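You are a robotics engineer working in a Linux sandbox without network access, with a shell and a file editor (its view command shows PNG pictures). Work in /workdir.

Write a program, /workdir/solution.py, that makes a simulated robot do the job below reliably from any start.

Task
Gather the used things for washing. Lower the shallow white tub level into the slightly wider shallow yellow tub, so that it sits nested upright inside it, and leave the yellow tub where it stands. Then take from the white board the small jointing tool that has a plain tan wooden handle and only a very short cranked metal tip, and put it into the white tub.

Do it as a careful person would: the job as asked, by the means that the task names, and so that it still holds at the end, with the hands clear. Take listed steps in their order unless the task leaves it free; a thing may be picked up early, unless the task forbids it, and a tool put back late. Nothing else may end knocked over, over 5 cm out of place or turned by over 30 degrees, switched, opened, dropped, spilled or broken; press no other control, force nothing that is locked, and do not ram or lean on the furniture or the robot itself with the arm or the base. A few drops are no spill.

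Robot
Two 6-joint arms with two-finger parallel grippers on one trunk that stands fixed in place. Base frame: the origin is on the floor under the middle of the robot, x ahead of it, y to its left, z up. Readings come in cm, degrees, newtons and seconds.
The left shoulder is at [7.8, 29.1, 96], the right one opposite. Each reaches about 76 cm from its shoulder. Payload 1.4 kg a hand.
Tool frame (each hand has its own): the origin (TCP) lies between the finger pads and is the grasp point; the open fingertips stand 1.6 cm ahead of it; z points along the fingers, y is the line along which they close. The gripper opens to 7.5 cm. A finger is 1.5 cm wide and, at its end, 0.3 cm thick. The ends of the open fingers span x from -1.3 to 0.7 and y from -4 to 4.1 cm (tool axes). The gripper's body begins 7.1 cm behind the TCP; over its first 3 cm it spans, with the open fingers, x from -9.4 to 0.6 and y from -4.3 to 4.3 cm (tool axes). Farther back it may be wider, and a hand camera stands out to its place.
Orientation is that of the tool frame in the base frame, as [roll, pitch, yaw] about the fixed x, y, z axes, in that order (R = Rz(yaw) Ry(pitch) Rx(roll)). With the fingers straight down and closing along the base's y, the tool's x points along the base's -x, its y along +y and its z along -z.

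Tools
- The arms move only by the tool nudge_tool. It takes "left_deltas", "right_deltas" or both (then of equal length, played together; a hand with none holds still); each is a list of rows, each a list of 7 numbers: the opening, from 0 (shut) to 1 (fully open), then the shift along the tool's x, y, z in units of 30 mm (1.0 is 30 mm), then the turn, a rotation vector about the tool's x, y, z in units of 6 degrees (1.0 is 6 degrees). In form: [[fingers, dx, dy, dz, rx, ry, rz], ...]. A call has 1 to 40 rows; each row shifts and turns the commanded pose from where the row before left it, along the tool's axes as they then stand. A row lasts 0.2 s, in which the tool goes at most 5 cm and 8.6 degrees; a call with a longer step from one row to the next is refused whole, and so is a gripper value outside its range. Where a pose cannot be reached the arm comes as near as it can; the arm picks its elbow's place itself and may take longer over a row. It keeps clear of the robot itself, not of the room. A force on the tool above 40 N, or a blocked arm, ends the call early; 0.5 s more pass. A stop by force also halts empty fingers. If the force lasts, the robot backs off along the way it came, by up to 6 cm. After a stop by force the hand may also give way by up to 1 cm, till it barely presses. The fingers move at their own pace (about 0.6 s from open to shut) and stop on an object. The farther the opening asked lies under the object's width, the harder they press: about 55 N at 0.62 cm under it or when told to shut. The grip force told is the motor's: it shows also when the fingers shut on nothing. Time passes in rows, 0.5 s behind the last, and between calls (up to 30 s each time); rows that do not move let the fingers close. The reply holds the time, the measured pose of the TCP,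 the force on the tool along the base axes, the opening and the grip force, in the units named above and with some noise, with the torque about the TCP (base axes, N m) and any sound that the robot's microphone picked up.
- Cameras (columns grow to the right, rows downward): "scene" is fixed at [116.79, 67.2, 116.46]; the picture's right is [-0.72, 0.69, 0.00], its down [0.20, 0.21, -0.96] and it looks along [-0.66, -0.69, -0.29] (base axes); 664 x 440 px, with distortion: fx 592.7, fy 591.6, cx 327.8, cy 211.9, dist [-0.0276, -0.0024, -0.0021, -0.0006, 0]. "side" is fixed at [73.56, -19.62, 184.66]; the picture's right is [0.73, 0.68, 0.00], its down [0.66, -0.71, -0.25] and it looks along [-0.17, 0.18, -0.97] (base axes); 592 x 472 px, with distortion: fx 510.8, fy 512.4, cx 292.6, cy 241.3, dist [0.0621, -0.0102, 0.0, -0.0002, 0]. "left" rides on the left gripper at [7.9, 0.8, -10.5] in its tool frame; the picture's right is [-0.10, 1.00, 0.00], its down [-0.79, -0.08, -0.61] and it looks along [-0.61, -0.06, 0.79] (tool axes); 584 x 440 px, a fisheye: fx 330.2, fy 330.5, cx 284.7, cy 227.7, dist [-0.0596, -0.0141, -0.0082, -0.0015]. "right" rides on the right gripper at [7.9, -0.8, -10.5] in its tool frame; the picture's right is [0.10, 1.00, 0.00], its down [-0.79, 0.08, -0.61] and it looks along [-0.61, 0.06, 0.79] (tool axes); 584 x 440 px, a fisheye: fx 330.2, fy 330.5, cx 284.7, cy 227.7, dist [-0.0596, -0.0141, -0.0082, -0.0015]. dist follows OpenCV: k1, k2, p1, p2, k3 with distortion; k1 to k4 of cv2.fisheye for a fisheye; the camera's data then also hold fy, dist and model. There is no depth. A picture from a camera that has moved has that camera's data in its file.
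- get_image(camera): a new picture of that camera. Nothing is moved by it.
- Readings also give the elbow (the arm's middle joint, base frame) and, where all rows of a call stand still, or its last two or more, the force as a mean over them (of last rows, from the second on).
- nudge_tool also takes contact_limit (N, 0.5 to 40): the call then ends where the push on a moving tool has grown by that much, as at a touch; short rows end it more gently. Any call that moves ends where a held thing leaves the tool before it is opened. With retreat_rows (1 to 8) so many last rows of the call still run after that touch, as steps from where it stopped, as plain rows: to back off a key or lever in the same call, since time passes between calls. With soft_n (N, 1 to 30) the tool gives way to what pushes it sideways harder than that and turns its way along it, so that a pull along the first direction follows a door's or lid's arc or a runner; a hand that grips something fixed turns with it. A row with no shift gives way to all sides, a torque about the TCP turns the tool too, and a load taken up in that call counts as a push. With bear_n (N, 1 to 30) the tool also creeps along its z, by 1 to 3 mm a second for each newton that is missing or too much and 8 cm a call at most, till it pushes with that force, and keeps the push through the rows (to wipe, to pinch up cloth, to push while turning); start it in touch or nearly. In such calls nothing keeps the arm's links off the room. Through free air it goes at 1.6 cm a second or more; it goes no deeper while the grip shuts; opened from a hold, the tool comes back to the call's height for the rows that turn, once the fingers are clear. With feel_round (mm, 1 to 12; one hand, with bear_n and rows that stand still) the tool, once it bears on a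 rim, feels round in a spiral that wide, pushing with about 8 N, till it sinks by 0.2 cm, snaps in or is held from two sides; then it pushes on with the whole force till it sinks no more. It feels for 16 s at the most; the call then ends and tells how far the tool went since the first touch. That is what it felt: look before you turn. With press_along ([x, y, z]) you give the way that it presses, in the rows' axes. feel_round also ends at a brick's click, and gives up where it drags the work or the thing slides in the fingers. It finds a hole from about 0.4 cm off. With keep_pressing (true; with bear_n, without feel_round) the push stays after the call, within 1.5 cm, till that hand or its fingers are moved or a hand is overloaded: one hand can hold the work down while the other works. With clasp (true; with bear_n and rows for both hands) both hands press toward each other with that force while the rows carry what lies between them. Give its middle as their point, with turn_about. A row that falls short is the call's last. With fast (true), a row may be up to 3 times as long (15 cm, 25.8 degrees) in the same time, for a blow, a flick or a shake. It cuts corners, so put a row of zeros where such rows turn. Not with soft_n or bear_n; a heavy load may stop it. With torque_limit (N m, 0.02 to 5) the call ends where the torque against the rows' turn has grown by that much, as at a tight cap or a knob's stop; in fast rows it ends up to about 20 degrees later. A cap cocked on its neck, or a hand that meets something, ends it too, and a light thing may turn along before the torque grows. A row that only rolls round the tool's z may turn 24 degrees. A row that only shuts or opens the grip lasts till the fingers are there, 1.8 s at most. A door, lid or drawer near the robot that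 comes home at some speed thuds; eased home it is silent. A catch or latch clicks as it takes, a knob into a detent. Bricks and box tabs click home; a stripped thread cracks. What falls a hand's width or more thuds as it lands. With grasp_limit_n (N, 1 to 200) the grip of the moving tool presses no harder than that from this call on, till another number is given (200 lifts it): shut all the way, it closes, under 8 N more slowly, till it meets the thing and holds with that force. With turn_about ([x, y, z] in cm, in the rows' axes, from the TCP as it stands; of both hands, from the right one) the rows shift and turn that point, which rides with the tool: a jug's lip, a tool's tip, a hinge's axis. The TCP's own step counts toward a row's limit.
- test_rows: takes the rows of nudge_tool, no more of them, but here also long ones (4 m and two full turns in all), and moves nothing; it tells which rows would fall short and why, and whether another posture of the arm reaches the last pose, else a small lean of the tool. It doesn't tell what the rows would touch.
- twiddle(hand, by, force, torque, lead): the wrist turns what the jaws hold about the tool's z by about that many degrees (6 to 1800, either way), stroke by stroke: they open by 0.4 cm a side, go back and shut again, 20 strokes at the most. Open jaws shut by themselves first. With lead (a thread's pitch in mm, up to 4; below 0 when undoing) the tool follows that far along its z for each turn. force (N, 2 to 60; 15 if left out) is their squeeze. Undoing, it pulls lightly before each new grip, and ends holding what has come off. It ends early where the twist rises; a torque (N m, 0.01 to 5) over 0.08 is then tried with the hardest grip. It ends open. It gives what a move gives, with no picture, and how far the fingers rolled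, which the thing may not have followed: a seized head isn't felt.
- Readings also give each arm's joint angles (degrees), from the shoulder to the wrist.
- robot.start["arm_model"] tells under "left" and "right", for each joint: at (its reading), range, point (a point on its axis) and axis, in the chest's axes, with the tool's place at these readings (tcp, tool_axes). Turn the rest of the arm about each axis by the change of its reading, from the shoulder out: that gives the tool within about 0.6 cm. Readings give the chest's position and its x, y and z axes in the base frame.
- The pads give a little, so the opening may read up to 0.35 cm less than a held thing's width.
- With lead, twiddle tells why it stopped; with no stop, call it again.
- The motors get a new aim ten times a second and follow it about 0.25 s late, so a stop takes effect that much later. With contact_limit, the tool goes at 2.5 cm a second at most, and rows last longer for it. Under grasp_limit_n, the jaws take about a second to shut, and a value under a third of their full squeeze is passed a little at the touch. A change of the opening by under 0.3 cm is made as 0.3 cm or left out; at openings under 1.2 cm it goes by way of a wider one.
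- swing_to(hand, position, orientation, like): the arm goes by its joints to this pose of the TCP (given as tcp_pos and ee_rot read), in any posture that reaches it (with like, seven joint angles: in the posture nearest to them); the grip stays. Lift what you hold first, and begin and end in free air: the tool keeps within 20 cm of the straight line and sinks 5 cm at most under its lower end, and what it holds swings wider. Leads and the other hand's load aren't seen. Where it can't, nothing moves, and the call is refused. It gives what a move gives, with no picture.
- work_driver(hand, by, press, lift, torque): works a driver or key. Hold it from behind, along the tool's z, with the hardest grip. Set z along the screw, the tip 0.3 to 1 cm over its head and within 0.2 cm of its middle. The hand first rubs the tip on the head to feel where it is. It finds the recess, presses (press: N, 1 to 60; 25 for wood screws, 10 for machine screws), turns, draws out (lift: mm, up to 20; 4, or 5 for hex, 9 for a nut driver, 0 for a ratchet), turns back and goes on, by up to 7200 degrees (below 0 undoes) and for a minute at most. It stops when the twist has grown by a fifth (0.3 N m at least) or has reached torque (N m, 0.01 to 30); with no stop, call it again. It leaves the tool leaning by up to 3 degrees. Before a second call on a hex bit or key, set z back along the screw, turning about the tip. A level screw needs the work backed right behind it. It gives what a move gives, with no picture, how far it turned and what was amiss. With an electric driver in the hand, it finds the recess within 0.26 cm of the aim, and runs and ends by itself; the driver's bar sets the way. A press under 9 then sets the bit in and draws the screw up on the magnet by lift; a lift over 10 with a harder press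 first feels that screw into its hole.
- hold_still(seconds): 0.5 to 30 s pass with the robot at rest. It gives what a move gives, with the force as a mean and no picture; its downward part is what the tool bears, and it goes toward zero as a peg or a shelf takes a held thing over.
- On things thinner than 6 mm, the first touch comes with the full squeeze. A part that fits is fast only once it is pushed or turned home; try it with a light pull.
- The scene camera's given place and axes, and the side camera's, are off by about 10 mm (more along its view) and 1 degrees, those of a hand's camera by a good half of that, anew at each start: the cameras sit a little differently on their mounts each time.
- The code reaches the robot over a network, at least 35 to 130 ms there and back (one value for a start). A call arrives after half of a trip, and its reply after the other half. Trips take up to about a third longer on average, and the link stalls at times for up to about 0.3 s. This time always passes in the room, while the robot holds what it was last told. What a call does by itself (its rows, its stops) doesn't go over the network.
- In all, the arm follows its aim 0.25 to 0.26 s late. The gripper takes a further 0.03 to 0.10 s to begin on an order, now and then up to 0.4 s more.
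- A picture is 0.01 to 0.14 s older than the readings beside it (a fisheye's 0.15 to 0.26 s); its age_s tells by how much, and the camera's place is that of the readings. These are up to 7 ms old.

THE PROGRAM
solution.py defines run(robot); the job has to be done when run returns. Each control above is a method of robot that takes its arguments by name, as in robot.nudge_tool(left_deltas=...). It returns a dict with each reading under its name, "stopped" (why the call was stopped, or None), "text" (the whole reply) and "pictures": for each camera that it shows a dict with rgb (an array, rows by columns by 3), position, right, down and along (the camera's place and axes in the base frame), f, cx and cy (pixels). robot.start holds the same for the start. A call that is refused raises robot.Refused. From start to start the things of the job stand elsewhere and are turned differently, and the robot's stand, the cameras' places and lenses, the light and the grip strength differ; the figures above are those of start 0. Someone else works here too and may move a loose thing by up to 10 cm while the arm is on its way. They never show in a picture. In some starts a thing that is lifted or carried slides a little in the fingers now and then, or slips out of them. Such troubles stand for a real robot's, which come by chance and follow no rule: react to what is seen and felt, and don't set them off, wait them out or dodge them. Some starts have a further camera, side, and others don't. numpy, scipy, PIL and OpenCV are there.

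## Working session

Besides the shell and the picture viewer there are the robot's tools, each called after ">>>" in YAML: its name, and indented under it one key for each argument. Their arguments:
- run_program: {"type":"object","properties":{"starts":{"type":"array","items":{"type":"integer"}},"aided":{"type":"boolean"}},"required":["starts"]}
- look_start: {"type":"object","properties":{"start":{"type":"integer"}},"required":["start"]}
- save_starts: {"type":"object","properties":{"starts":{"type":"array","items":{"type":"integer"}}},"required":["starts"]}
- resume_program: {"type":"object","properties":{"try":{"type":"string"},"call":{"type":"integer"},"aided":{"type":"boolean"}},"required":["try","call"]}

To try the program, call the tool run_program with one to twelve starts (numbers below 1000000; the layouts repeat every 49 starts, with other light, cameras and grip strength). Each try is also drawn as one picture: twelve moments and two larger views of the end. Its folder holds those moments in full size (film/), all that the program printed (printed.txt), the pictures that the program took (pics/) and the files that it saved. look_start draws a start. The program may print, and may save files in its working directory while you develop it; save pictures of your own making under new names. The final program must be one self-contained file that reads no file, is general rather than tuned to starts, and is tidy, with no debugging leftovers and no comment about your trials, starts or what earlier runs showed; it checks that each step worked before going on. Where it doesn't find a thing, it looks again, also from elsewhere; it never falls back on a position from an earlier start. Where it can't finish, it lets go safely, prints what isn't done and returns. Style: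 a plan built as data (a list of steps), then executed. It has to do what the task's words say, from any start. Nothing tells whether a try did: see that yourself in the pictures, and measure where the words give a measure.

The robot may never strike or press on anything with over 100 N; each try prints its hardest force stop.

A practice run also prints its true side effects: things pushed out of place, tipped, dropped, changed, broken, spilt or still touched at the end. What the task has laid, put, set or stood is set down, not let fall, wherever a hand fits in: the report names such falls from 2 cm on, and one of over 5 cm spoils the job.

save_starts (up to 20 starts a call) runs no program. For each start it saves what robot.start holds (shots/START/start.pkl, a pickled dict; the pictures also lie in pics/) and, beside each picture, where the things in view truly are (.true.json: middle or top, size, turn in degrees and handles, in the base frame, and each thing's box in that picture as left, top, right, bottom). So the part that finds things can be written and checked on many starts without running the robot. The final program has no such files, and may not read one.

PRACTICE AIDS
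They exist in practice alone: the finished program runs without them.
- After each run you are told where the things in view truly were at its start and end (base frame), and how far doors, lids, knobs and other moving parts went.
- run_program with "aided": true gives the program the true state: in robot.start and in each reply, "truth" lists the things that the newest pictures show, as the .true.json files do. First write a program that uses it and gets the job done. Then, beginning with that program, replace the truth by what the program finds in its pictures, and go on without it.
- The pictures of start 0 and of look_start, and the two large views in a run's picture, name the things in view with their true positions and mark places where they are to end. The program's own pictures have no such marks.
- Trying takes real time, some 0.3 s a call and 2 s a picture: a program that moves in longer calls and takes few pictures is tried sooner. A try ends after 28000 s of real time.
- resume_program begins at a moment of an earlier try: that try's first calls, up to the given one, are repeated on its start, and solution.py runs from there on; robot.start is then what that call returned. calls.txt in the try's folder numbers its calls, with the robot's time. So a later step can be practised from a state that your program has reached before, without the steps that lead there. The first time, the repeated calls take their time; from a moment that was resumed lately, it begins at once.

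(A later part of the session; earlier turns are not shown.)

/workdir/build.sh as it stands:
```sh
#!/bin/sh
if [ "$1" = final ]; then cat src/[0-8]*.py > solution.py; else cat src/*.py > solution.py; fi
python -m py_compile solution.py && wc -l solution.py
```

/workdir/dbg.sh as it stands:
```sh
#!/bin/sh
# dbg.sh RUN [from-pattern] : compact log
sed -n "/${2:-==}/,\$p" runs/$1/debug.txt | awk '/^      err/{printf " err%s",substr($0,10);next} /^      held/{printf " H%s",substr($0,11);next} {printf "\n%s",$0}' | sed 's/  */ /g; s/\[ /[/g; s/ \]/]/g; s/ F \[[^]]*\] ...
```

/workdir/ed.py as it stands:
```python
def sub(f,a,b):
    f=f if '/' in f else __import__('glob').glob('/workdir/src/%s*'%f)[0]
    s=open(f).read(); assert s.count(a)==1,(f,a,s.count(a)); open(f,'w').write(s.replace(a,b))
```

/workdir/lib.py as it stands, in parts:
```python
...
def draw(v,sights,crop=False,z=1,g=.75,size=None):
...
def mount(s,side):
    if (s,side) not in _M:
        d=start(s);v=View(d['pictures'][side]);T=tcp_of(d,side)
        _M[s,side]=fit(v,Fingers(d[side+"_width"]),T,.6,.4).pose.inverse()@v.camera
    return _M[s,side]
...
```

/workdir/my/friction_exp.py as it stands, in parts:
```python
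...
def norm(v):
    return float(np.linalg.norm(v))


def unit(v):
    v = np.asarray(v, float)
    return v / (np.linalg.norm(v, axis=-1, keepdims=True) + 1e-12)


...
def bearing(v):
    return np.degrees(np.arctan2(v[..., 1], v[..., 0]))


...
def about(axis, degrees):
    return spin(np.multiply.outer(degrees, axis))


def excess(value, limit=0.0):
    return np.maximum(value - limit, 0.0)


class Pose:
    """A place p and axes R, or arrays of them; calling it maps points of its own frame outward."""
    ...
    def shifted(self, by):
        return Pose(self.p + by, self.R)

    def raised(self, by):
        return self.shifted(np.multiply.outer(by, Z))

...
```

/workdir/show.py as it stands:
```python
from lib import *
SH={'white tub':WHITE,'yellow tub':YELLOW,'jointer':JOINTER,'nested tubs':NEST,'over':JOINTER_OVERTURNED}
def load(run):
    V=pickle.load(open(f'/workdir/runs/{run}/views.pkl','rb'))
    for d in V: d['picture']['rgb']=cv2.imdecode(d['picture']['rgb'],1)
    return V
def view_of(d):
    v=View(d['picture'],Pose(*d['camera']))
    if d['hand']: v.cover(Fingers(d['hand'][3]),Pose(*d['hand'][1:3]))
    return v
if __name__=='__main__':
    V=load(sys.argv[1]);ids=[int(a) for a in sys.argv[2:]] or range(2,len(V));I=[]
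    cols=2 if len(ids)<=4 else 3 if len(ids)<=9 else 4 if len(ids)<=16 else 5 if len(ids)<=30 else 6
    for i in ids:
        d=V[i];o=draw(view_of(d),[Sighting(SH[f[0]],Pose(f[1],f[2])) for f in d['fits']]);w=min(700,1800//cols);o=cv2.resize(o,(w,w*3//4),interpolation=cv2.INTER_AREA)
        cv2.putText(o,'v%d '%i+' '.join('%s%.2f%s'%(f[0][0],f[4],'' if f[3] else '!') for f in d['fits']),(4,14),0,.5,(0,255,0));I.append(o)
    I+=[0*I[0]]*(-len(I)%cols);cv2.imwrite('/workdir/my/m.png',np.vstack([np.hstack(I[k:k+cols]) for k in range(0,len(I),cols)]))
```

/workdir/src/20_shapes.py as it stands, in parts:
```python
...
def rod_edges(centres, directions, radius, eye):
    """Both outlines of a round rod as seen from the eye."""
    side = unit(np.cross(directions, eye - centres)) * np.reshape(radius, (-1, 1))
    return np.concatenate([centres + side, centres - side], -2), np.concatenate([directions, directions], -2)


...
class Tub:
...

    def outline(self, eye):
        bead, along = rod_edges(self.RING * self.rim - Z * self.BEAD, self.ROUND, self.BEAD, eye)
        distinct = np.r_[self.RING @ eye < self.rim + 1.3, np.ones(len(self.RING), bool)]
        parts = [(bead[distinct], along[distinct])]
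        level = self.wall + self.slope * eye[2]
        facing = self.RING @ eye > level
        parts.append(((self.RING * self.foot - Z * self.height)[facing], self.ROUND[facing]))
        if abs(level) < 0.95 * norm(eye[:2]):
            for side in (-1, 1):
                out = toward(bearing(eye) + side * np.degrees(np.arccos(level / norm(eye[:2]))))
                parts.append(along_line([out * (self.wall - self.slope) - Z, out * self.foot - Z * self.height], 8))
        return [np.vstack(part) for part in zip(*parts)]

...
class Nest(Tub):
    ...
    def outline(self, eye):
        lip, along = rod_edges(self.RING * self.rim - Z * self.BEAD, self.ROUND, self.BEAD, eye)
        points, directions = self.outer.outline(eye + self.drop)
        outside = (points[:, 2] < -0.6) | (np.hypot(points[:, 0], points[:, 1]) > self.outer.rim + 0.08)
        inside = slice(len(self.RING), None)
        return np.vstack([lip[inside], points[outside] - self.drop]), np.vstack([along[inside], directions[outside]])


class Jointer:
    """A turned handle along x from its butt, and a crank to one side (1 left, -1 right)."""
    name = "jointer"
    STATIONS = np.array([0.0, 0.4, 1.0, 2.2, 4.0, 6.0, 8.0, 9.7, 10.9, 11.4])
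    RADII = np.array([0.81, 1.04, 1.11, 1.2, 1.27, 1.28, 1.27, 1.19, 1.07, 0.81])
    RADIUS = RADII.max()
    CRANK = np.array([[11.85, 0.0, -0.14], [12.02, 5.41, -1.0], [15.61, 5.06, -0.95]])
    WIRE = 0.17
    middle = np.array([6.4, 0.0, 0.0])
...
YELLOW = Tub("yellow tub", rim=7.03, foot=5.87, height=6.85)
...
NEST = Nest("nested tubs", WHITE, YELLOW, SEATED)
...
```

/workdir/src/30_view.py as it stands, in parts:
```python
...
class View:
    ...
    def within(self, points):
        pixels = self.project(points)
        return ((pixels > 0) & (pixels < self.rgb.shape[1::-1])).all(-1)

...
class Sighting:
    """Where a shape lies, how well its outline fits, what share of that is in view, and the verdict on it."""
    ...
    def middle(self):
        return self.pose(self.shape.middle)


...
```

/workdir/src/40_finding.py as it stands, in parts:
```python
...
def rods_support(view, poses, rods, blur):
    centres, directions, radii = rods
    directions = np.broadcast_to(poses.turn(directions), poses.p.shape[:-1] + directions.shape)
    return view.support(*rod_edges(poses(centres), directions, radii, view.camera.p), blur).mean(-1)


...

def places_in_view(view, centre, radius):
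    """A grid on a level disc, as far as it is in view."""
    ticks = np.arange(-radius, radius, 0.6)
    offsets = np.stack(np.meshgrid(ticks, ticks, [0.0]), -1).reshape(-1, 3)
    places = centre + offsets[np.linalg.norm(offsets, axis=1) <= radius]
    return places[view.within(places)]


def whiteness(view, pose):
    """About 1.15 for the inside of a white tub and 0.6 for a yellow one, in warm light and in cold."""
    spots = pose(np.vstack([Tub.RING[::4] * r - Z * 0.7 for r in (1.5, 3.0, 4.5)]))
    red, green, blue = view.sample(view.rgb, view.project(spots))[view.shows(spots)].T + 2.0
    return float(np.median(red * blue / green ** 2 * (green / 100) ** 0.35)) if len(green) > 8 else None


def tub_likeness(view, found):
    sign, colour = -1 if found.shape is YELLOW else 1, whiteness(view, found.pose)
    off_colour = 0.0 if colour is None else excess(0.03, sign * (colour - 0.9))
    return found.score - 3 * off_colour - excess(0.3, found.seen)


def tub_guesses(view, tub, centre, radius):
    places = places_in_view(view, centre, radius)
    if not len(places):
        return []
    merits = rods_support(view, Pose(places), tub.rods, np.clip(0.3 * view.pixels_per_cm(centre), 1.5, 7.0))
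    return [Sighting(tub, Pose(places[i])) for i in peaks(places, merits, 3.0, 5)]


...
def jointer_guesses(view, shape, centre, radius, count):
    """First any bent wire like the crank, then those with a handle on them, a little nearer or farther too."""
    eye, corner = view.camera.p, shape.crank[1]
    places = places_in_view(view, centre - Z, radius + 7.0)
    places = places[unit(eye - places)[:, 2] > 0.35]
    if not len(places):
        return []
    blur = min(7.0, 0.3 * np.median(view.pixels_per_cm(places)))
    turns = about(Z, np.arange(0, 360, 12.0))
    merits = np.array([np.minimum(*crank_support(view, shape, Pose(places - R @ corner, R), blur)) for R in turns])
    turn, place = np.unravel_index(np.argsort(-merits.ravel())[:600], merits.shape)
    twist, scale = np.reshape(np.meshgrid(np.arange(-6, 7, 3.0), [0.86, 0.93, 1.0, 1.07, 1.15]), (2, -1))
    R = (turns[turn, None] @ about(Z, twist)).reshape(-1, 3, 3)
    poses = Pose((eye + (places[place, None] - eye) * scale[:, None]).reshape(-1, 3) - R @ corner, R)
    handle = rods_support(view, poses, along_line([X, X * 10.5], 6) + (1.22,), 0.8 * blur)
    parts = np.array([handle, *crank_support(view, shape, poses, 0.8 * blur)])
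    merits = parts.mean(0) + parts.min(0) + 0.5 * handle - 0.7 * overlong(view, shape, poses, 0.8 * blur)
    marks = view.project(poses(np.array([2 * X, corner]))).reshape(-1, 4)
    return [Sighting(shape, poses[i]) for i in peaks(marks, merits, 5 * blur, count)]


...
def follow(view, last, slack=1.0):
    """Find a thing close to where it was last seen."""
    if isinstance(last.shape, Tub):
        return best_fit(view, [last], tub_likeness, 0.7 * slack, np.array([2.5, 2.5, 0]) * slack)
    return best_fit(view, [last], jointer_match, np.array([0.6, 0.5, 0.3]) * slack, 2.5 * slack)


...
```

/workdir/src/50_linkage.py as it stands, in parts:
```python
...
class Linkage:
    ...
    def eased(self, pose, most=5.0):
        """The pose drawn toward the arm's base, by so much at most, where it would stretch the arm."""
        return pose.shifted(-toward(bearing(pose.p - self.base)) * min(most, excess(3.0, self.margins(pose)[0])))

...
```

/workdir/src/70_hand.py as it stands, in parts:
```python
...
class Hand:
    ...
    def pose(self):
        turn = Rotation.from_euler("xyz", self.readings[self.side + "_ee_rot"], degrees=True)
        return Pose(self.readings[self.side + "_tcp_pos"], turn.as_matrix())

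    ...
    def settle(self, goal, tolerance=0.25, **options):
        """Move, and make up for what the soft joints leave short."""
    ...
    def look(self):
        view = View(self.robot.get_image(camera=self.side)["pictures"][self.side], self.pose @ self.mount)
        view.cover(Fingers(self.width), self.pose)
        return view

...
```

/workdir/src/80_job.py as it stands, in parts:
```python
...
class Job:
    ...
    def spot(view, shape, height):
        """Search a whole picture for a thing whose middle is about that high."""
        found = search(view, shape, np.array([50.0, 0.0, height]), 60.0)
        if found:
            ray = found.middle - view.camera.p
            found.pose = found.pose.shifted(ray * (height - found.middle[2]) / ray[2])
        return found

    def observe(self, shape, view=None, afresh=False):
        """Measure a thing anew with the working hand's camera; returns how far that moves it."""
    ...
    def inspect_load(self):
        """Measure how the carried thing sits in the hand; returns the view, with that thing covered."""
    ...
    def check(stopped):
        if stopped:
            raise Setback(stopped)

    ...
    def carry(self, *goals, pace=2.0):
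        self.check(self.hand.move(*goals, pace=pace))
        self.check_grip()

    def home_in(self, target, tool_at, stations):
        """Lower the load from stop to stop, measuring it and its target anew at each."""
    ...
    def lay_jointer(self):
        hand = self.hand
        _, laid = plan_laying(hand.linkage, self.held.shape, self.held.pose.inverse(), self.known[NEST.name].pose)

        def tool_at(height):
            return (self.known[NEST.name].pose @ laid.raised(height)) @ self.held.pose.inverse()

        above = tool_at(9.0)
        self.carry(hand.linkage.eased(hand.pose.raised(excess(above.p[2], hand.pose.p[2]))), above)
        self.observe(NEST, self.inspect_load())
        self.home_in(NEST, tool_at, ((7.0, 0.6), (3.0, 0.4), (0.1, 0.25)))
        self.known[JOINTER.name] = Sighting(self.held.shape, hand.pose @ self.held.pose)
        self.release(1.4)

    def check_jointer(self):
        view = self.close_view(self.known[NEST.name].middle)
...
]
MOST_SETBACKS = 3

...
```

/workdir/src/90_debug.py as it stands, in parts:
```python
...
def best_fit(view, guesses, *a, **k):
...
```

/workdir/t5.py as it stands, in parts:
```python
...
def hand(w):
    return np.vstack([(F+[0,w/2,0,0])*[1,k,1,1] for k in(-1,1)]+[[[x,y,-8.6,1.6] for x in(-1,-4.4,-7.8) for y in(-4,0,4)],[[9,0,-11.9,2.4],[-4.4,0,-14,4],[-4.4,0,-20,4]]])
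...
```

View /workdir/my/m.png

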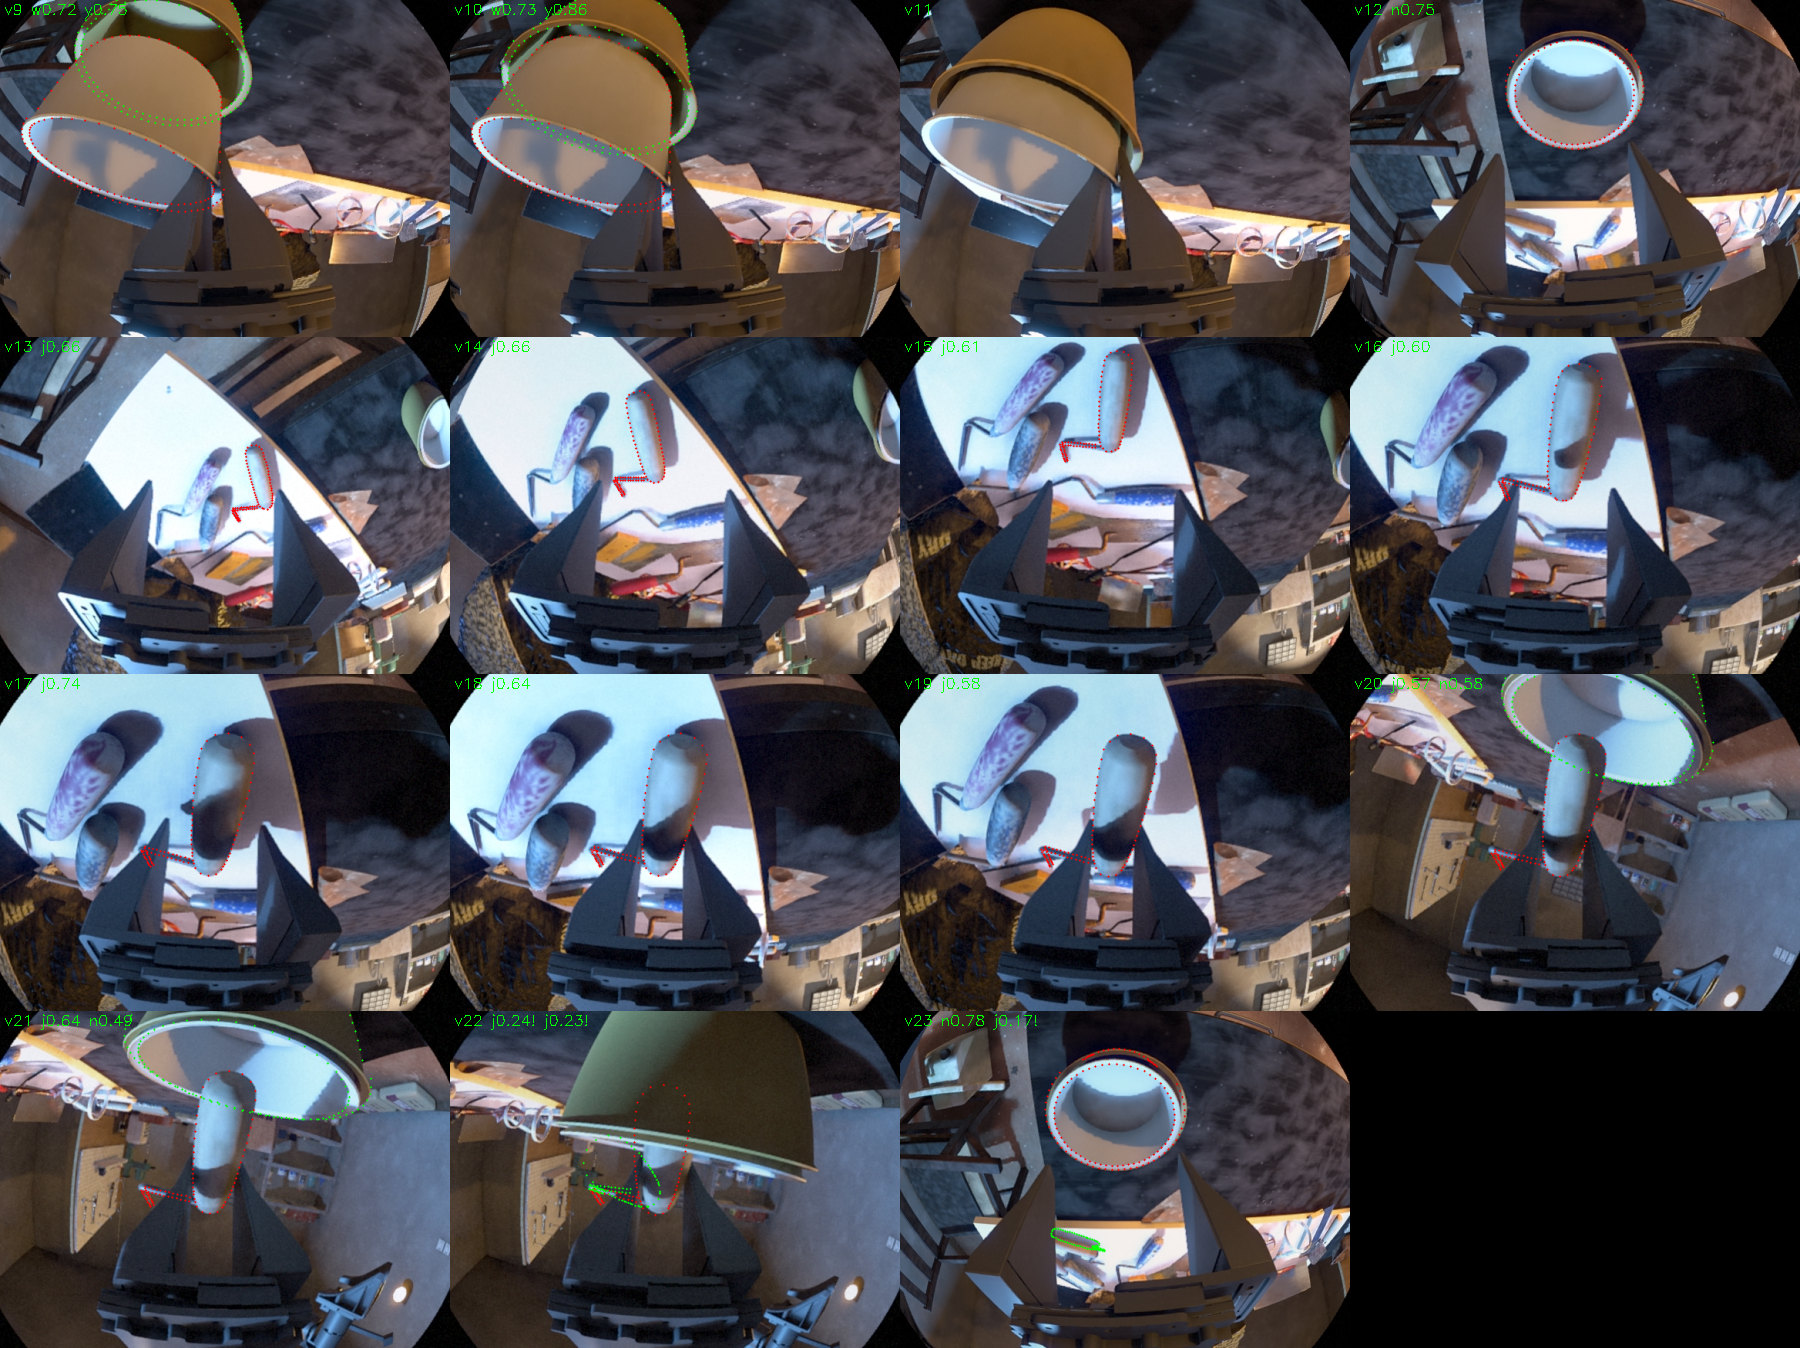

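```bash
cd /workdir; ./dbg.sh 017_start47 | head -32;./dbg.sh 017_start0 | head -16;  python show.py 017_start47 2 4 5 6 7 8; cp my/m.png my/m1.png; python show.py 017_start0 2 3 3 3 3 3; python -c "
import cv2,numpy as np
cv2.imwrite('my/m.png',np.vstack([cv2.imread('my/m1.png'),cv2.imread('my/m.png')[:450]]))"
```

```text
== clear the view
 #1 t4 r n10 [29.8 -36.5 101.9] w 7.5 g 0.1 err [-0.4 0 -0.1] 0.5 m 12.1 8
 #2 t6 l n8 [30.2 36.5 101.9] w 7.5 g 0.0 err [0.1 0 -0.1] 0.6 m 12.1 8
== find the tubs
 v2 white tub OK of 5 like 0.79 sc 0.79 seen 1.00 [72.6 34 85.6] [1 -8 0] col 1.20
 v2 yellow tub OK of 5 like 0.86 sc 0.86 seen 1.00 [53.3 6.3 85.7] [-6 -4 0] col 0.63
== pick up the white tub
 plan 1353.3 [-0.9 58 45 -23.7 35.3]
 plan 0.4 [0.7 37 0 31.1 -27.5]
 #4 t14 l n14 [65.3 37.9 91] w 7.5 g 0.0 err [-0.3 0.1 0.5] 0.2 m 6.0 67
 v3 white tub OK of 5 like 0.74 sc 0.74 seen 0.88 [73.3 32.5 81.2] [1 2 0] col 1.10
 plan 1508.0 [0.2 58 -45 109.7 34.8]
 plan 0.9 [1 44.3 -0.6 31.9 -27.2]
 #6 t17 l n4 [65.4 36 90.8] w 7.5 g 0.2 err [0.1 0.1 0.9] 1.2 m 5.3 64
 v4 white tub OK of 5 like 0.75 sc 0.75 seen 0.91 [73.3 32.6 81.3] [1 2 0] col 1.22
 #8 t21 l n8 [69.3 38.2 83.5] w 4.5 g 0.0 err [-0.1 -0.1 -0.2] 0.7 m 2.5 47
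 v5 white tub OK of 1 like 0.63 sc 0.63 seen 0.99 [73.7 32.7 81.5] [1 1 -0] col 1.12
 #10 t22 l n1 [70.1 38.3 83.7] w 4.5 g 0.0 err [0.2 -0.1 -0.2] 0.1 m 2.3 46
 v6 white tub OK of 1 like 0.61 sc 0.61 seen 1.00 [73.8 32.7 81.5] [1 1 -0] col 1.12
 #12 t24 l n4 [70.3 37.9 80.4] w 4.5 g 0.0 err [0.1 -0 -0.2] 0.1 m 2.5 47
 v7 white tub NO of 1 like 0.43 sc 0.51 seen 0.91 [73.9 32.3 81.6] [1 1 -0] col 0.90
 v7 white tub OK of 5 like 0.47 sc 0.49 seen 1.00 [85.3 27.5 81.4] [1 1 -0] col 0.92
SETBACK the white tub has moved
 #14 t27 l n4 [70.2 38.2 83.5] w 4.5 g 0.1 err [0.1 -0.2 -0.1] 0.2 m 2.3 46
== clear the view
 #15 t32 l n16 [30.4 36.4 102.1] w 4.5 g 0.0 err [0.3 -0 0.1] 0.7 m 12.1 8
== find the tubs
 v8 white tub OK of 5 like 0.79 sc 0.79 seen 1.00 [72.7 34 85.5] [-0 -7 -0] col 1.19
 v8 yellow tub OK of 5 like 0.88 sc 0.88 seen 1.00 [53.2 6.5 86.1] [-7 -2 -0] col 0.63
== pick up the white tub
 plan 1457.6 [-0.4 58 45 -23.7 37.9]

== clear the view
 #1 t4 r n12 [29.9 -36.5 101.8] w 7.49 g 0.1 err [-0.2 -0 -0.2] 0.7 m 12.2 8
 #2 t7 l n8 [29.4 36.4 102.1] w 7.49 g 0.2 err [-0.7 -0.1 0.1] 0.7 m 12.1 8
== find the tubs
 v2 white tub OK of 5 like 0.70 sc 0.70 seen 1.00 [78.9 18.5 83.9] [2 -10 -0] col 1.25
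 v2 yellow tub OK of 5 like 0.80 sc 0.80 seen 1.00 [63.5 3.3 86.8] [2 -1 0] col 0.71
== pick up the white tub
 plan 325.3 [0.5 58 -45 100.9 31.4]
 plan 1.7 [0.3 48.5 -4.4 30.4 -23.5]
 #4 t15 l n16 [70.2 23.1 88.7] w 7.49 g 0.1 err [0.2 0.3 -0.3] 0.3 m 6.2 67
 v3 white tub NO of 5 like 0.26 sc 0.37 seen 1.00 [86.6 31.8 81.9] [-1 10 -0] col 0.89
SETBACK the white tub isn't in sight where it was
 #6 t18 l n4 [70 23.9 91.5] w 7.49 g 0.2 err [0.1 0 -0.4] 0.5 m 5.8 67
== clear the view
 #7 t22 l n16 [30.5 36.4 102.2] w 7.49 g 0.0 err [0.3 -0.1 0.2] 0.8 m 12.1 8
```

View /workdir/my/m.png

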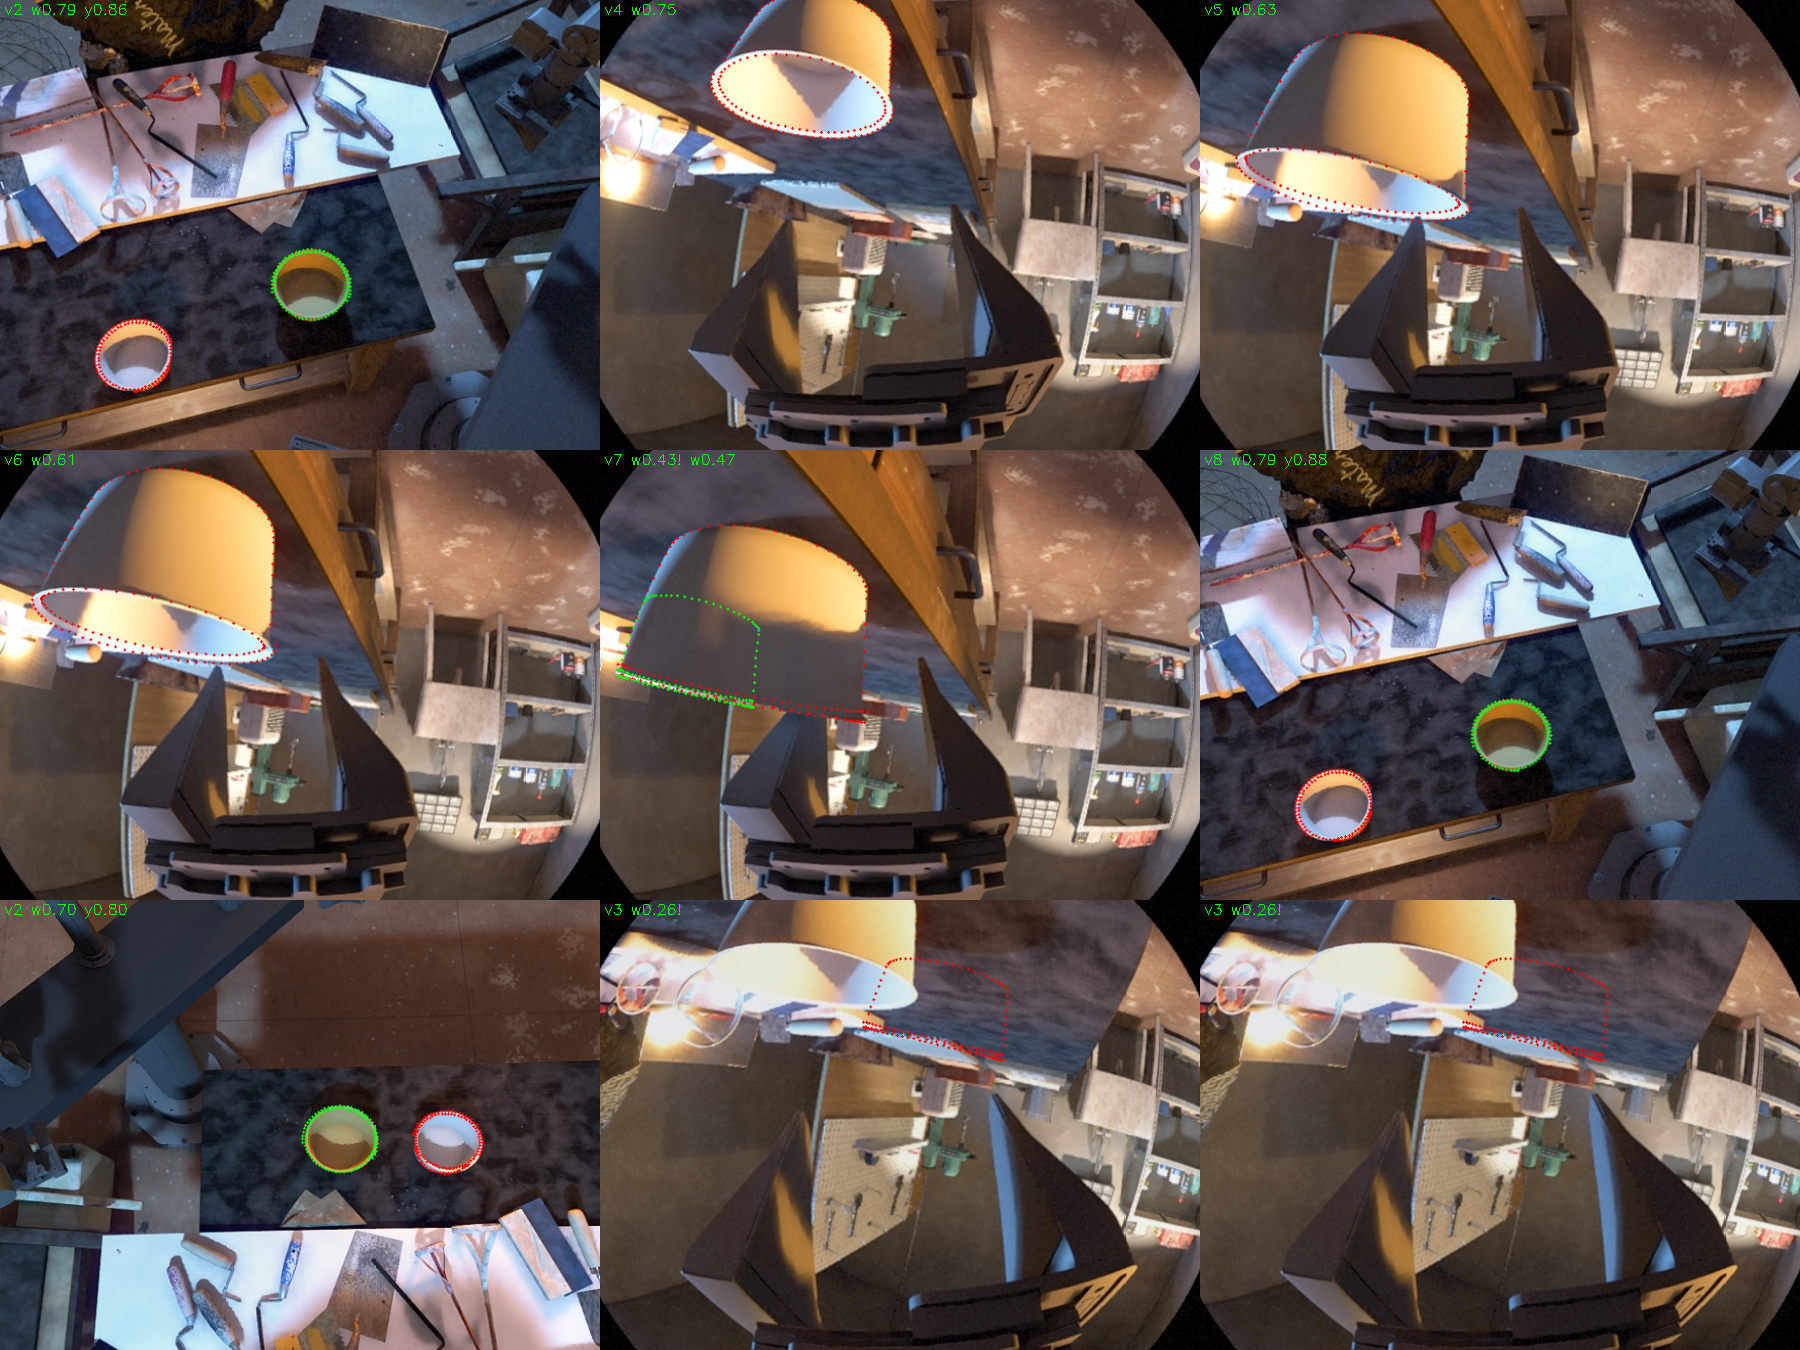

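```bash
cd /workdir; python - <<'E'
from ed import sub
# shapes: hide the far rim when seen edge-on; nest outline with occlusion
sub('20','''    def outline(self, eye):
        bead, along = rod_edges(self.RING * self.rim - Z * self.BEAD, self.ROUND, self.BEAD, eye)
        distinct = np.r_[self.RING @ eye < self.rim + 1.3, np.ones(len(self.RING), bool)]
        parts = [(bead[distinct], along[distinct])]
''','''    def bead_outline(self, eye):
        """The bead's edges, but for those that blend with the wall or hide behind the near rim."""
        points, directions = rod_edges(self.RING * self.rim - Z * self.BEAD, self.ROUND, self.BEAD, eye)
        near, open_top = self.RING @ eye > self.rim + 1.3, eye[2] > 0.08 * norm(eye)
        distinct = np.r_[~near & open_top, near | open_top]
        return points[distinct], directions[distinct]

    def outline(self, eye):
        parts = [self.bead_outline(eye)]
''')
s=open('src/20_shapes.py').read()
a=s.index('        lip, along = rod_edges');b=s.index('class Jointer')
s=s[:a]+'''        points, directions = self.outer.outline(eye + self.drop)
        points = points - self.drop
        crossing = points + (eye - points) * ((-self.BEAD - points[:, 2]) / np.maximum(eye[2] - points[:, 2], 0.1))[:, None]
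        past_rim = (np.hypot(crossing[:, 0], crossing[:, 1]) > self.rim + self.BEAD + 0.1) & (points @ eye > -2 * norm(eye))
        return [np.vstack(part) for part in zip(self.bead_outline(eye), (points[past_rim], directions[past_rim]))]


'''+s[b:]
open('src/20_shapes.py','w').write(s)
sub('40','''    places = places_in_view(view, centre, radius)
    if not len(places):
        return []
    merits = rods_support(view, Pose(places), tub.rods''','''    step = max(0.7, 0.07 * (view.camera.p - centre)[2])
    heights = np.arange(-int(2.9 / step), int(2.9 / step) + 1) * step
    places = np.vstack([places_in_view(view, centre + Z * height, radius, 0.15) for height in heights])
    if not len(places):
        return []
    merits = rods_support(view, Pose(places), tub.rods''')
sub('40','''def places_in_view(view, centre, radius):
    """A grid on a level disc, as far as it is in view."""''','''def places_in_view(view, centre, radius, steepness):
    """A grid on a level disc, as far as the camera sees it from above."""''')
sub('40',"    return places[view.within(places)]","    return places[view.within(places) & (unit(view.camera.p - places)[:, 2] > steepness)]")
sub('40','''    places = places_in_view(view, centre - Z, radius + 7.0)
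    places = places[unit(eye - places)[:, 2] > 0.35]
''','''    places = places_in_view(view, centre - Z, radius + 7.0, 0.3)
''')
sub('40','''def tub_likeness(view, found):
    sign, colour = -1 if found.shape is YELLOW else 1, whiteness(view, found.pose)
    off_colour = 0.0 if colour is None else excess(0.03, sign * (colour - 0.9))
    return found.score - 3 * off_colour - excess(0.3, found.seen)
''','''def tub_match(view, found):
    return found.score - excess(0.25, found.seen)


def tub_likeness(view, found):
    """The match, less what speaks for the other tub."""
    sign, colour = -1 if found.shape is YELLOW else 1, whiteness(view, found.pose)
    return tub_match(view, found) - 0.07 - (0.1 if colour is None else 3 * excess(0.03, sign * (colour - 0.9)))
''')
sub('40',"best_fit(view, [last], tub_likeness,","best_fit(view, [last], tub_match,")
sub('80','''            found.pose = found.pose.shifted(ray * (height - found.middle[2]) / ray[2])
''','''            R = about(Z, bearing(found.pose.R[:, 0]))
            found.pose = Pose(found.middle + ray * (height - found.middle[2]) / ray[2] - R @ shape.middle, R)
''')
sub('80','''        """Search a whole picture for a thing whose middle is about that high."""''','''        """Search a whole picture for a thing that rests level with its middle about that high."""''')
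sub('80','''        above = tool_at(9.0)
        self.carry(hand.linkage.eased(hand.pose.raised(excess(above.p[2], hand.pose.p[2]))), above)
        self.observe(NEST, self.inspect_load())
        self.home_in(NEST, tool_at, ((7.0, 0.6), (3.0, 0.4), (0.1, 0.25)))
''','''        above = tool_at(9.0)
        above = above.shifted(7.0 * unit((above(hand.mount.p) - above.p) * [1, 1, 0]))
        self.carry(hand.linkage.eased(hand.pose.raised(excess(above.p[2], hand.pose.p[2]))), above)
        self.observe(NEST, self.inspect_load(), afresh=True)
        self.home_in(NEST, tool_at, ((6.5, 0.35),))
        self.check(hand.settle(tool_at(0.1), pace=0.8))
        hand.look()
''')
sub('80',"MOST_SETBACKS = 3","MOST_SETBACKS = 2")
E
./build.sh
```

```text
1255 solution.py
```

>>> run_program:
  starts: [9,47,0]

```text
start 9: the program ran to its end; ended at 116 s after 63 calls; force stops 0; side effects: none; picture: runs/018_start9/film.png
truly, at the start (base frame, cm): adhesive tub middle [62.4, 21.1, 79.4], turned 34.0 degrees; mortar tub middle [44.8, 4.0, 79.7], turned 153.0 degrees; short jointer middle [63.0, -25.2, 79.2], turned 22.0 degrees
truly, at the end (base frame, cm): adhesive tub middle [44.8, 3.8, 80.7], turned 18.0 degrees; mortar tub middle [44.7, 3.8, 79.7], turned 152.0 degrees; short jointer middle [47.4, 3.4, 82.7], turned 39.0 degrees; pointing jointer middle [67.8, -35.5, 79.2], turned -14.0 degrees
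truly, parts that move: safety drawer slides from 0 (shut) to 330 (open) mm: 0 at the start, 0 to 0 on the way, 0 at the end
Done: the tubs are nested and the jointer lies in the white one.
cpu 27 views 27

start 47: the program ran to its end; ended at 113 s after 58 calls; force stops 0; side effects: none; picture: runs/018_start47/film.png
truly, at the start (base frame, cm): adhesive tub middle [73.5, 32.6, 79.4], turned -104.0 degrees; mortar tub middle [53.2, 4.0, 79.7], turned 144.0 degrees; short jointer middle [63.0, -32.3, 79.2], turned 22.0 degrees
truly, at the end (base frame, cm): adhesive tub middle [53.0, 4.5, 80.7], turned -158.0 degrees; mortar tub middle [53.1, 4.5, 79.7], turned 146.0 degrees; short jointer middle [63.2, -32.4, 79.2], turned 21.0 degrees; pointing jointer middle [67.8, -42.6, 79.2], turned -14.0 degrees
truly, parts that move: safety drawer slides from 0 (shut) to 330 (open) mm: 0 at the start, 0 to 0 on the way, 0 at the end; fixings drawer slides from 0 (shut) to 330 (open) mm: 0 at the start, 0 to 0 on the way, 0 at the end
Setback in 'lay it into the white tub': the nested tubs isn't in sight where it was
Done: the tubs are nested and the jointer lies in the white one.
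cpu 25 views 24

start 0: the program ran to its end; ended at 38 s after 12 calls; force stops 0; side effects: none; picture: runs/018_start0/film.png
truly, at the start (base frame, cm): adhesive tub middle [79.0, 19.3, 79.4], turned 179.0 degrees; mortar tub middle [63.0, 4.7, 79.7], turned -143.0 degrees; short jointer middle [63.0, -32.3, 79.2], turned 22.0 degrees
truly, at the end (base frame, cm): adhesive tub middle [79.0, 19.3, 79.4], turned 179.0 degrees; mortar tub middle [63.0, 4.7, 79.7], turned -143.0 degrees; short jointer middle [63.0, -32.3, 79.2], turned 22.0 degrees; pointing jointer middle [67.8, -42.6, 79.2], turned -14.0 degrees
truly, parts that move: safety drawer slides from 0 (shut) to 330 (open) mm: 0 at the start, 0 to 0 on the way, 0 at the end
Setback in 'pick up the white tub': the white tub isn't in sight where it was
Setback in 'pick up the white tub': the white tub isn't in sight where it was
Not done: clear the view; find the tubs; pick up the white tub; lower it into the yellow tub; see that it is nested; find the jointer; pick up the jointer; lay it into the white tub; see that it lies in the tub
cpu 11 views 6
```

```bash
cd /workdir; ./dbg.sh 018_start9 "== lay" | head -14; ./dbg.sh 018_start47 "== lower" | head -14;  ./dbg.sh 018_start47 "== lay" | head -7; ./dbg.sh 018_start0 "== pick" | head -6; cat > mm.py <<'E'
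from show import *
# mm.py run:id,id run:id ...
I=[]
for a in sys.argv[1:]:
    run,ids=a.split(':');run=glob.glob('runs/%s_start%s'%tuple(run.split('/')))[0][5:];V=load(run)
    for i in map(int,ids.split(',')):
        d=V[i];o=draw(view_of(d),[Sighting(SH[f[0]],Pose(f[1],f[2])) for f in d['fits']]);I.append((o,'%s v%d '%(run[9:],i%len(V))+' '.join('%s%.2f%s'%(f[0][0],f[4],'' if f[3] else '!') for f in d['fits'])))
cols=min(len(I),3) if len(I)<=6 else 4 if len(I)<=16 else 5;w=min(520,1640//cols)
J=[]
for o,t in I: o=cv2.resize(o,(w,w*3//4),interpolation=cv2.INTER_AREA);cv2.putText(o,t,(4,w*3//4-6),0,.5,(0,255,0));J.append(o)
J+=[0*J[0]]*(-len(J)%cols);cv2.imwrite('my/m.png',np.vstack([np.hstack(J[k:k+cols]) for k in range(0,len(J),cols)]))
E
python mm.py 018/9:-4,-3,-2,-1 018/47:9,10,11,12,13,-2 018/0:3
```

```text
== lay it into the white tub
 plan 0.2 [40.6 28.4 -11.2 0.9 0.2]
 #50 t90 r n21 [40.3 0.1 91.6] w 2.44 g 52.5 err [-0.3 -0.2 -0.6] 1.5 m 20.9 54
 v22 jointer OK of 1 like 0.64 sc 0.62 seen 0.74 [40 -0.6 90.4] [-8 -29 39] mot 0.035 H [1.3 -0 0.2] [1 -151 -1]
 v22 nested tubs OK of 5 like 0.61 sc 0.68 seen 0.73 [45.2 3.7 84] [-3 -2 0] col 1.08
 #52 t94 r n8 [45.9 5.2 89.2] w 2.44 g 52.2 err [0 -0.1 -0] 0.4 m 16.3 67
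 v23 jointer OK of 1 like 0.55 sc 0.56 seen 0.73 [45.7 4.6 88] [-6 -32 37] mot 0.043 H [1.3 0 0.3] [-1 -151 -4]
 v23 nested tubs OK of 1 like 0.56 sc 0.56 seen 0.68 [45.5 3.7 84.2] [-4 -1 -0] col 1.07
 #54 t96 r n2 [46.5 5.3 89.6] w 2.44 g 51.7 err [0.1 0.1 0.1] 0.3 m 15.5 70
 v24 jointer OK of 1 like 0.51 sc 0.52 seen 0.72 [46.2 4.8 88.4] [-5 -31 38] mot 0.040 H [1.3 -0 0.3] [-1 -151 -5]
 v24 nested tubs OK of 1 like 0.60 sc 0.60 seen 0.61 [45.6 3.6 84.2] [-5 -1 -0] col 1.07
 #56 t100 r n9 [46.5 4.9 83.1] w 2.44 g 51.8 err [0.1 0.2 0.1] 0.5 m 16.9 66
 #58 t101 r n2 [46.6 4.9 83.1] w 3.85 g 0.0 

== lower it into the yellow tub
 #20 t35 l n19 [56.1 10.9 90.4] w 0.42 g 60.4 err [-0.2 0.1 -1] 1.4 m 9.9 70
 v10 white tub OK of 1 like 0.78 sc 0.78 seen 0.85 [53.7 5.2 91.1] [1 -1 -59] col 0.90 H [0.2 -6.2 0.8] [44 -128 2]
 v10 yellow tub OK of 1 like 0.81 sc 0.81 seen 0.45 [53.3 4.2 82.3] [-0 1 0] col 0.36
 #22 t37 l n2 [55.5 9.8 89.9] w 0.42 g 60.5 err [-0.4 -0.1 -0] 0.4 m 9.2 68
 #23 t38 l n1 [55.9 9.9 89.8] w 0.42 g 59.9 err [-0 -0 -0.1] 0.2 m 9.2 68
 v11 white tub OK of 1 like 0.77 sc 0.77 seen 0.85 [53.4 4.2 90.8] [-1 1 -59] col 0.96 H [0.2 -6.2 0.7] [45 -129 2]
 v11 yellow tub OK of 1 like 0.78 sc 0.78 seen 0.46 [53.4 4.3 82.3] [-0 1 0] col 0.34
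 #25 t40 l n4 [56 9.9 86.4] w 0.42 g 59.6 err [0.1 -0.1 -0.1] 0.5 m 9.9 70
 v12 white tub OK of 1 like 0.75 sc 0.75 seen 0.85 [53.7 4 87.4] [1 6 -60] col 0.99 H [-0 -6.3 0.9] [43 -124 3]
 v12 yellow tub OK of 1 like 0.83 sc 0.83 seen 0.40 [53.6 4.2 82.3] [0 2 0] col -1.00
 #27 t43 l n6 [55.9 9.9 83] w 0.42 g 59.7 err [-0.1 -0.1 -0.2] 0.2 m 12.0 67
 #29 t45 l n2 [55.9 9.8 83.1] w 1.43 g 0.0 

== lay it into the white tub
 plan 0.2 [47.9 28.5 -9.4 0.9 -0.3]
 #48 t86 r n21 [47.9 -0 89.7] w 2.46 g 59.6 err [-0.4 -0.3 -0.9] 1.5 m 17.3 64
 v22 jointer OK of 1 like 0.52 sc 0.59 seen 0.64 [48.2 0.1 89.3] [-2 -33 44] mot 0.069 H [0.2 -0 0.4] [-1 -155 -3]
 v22 nested tubs NO of 5 like 0.19 sc 0.26 seen 0.92 [62.6 -4 86.5] [-3 6 0] col 1.41
SETBACK the nested tubs isn't in sight where it was

== pick up the white tub
 plan 569.0 [0.4 58 -45 102.6 45.1]
 plan 3.1 [-0.7 58 8.5 -46.1 -24.2]
 #4 t15 l n16 [69.2 18.1 88.7] w 7.49 g 0.1 err [-0.1 0.3 -0.7] 1.2 m 5.9 67
 v3 white tub NO of 5 like 0.37 sc 0.44 seen 0.79 [67 14.1 85.6] [5 4 -0] col 1.21
```

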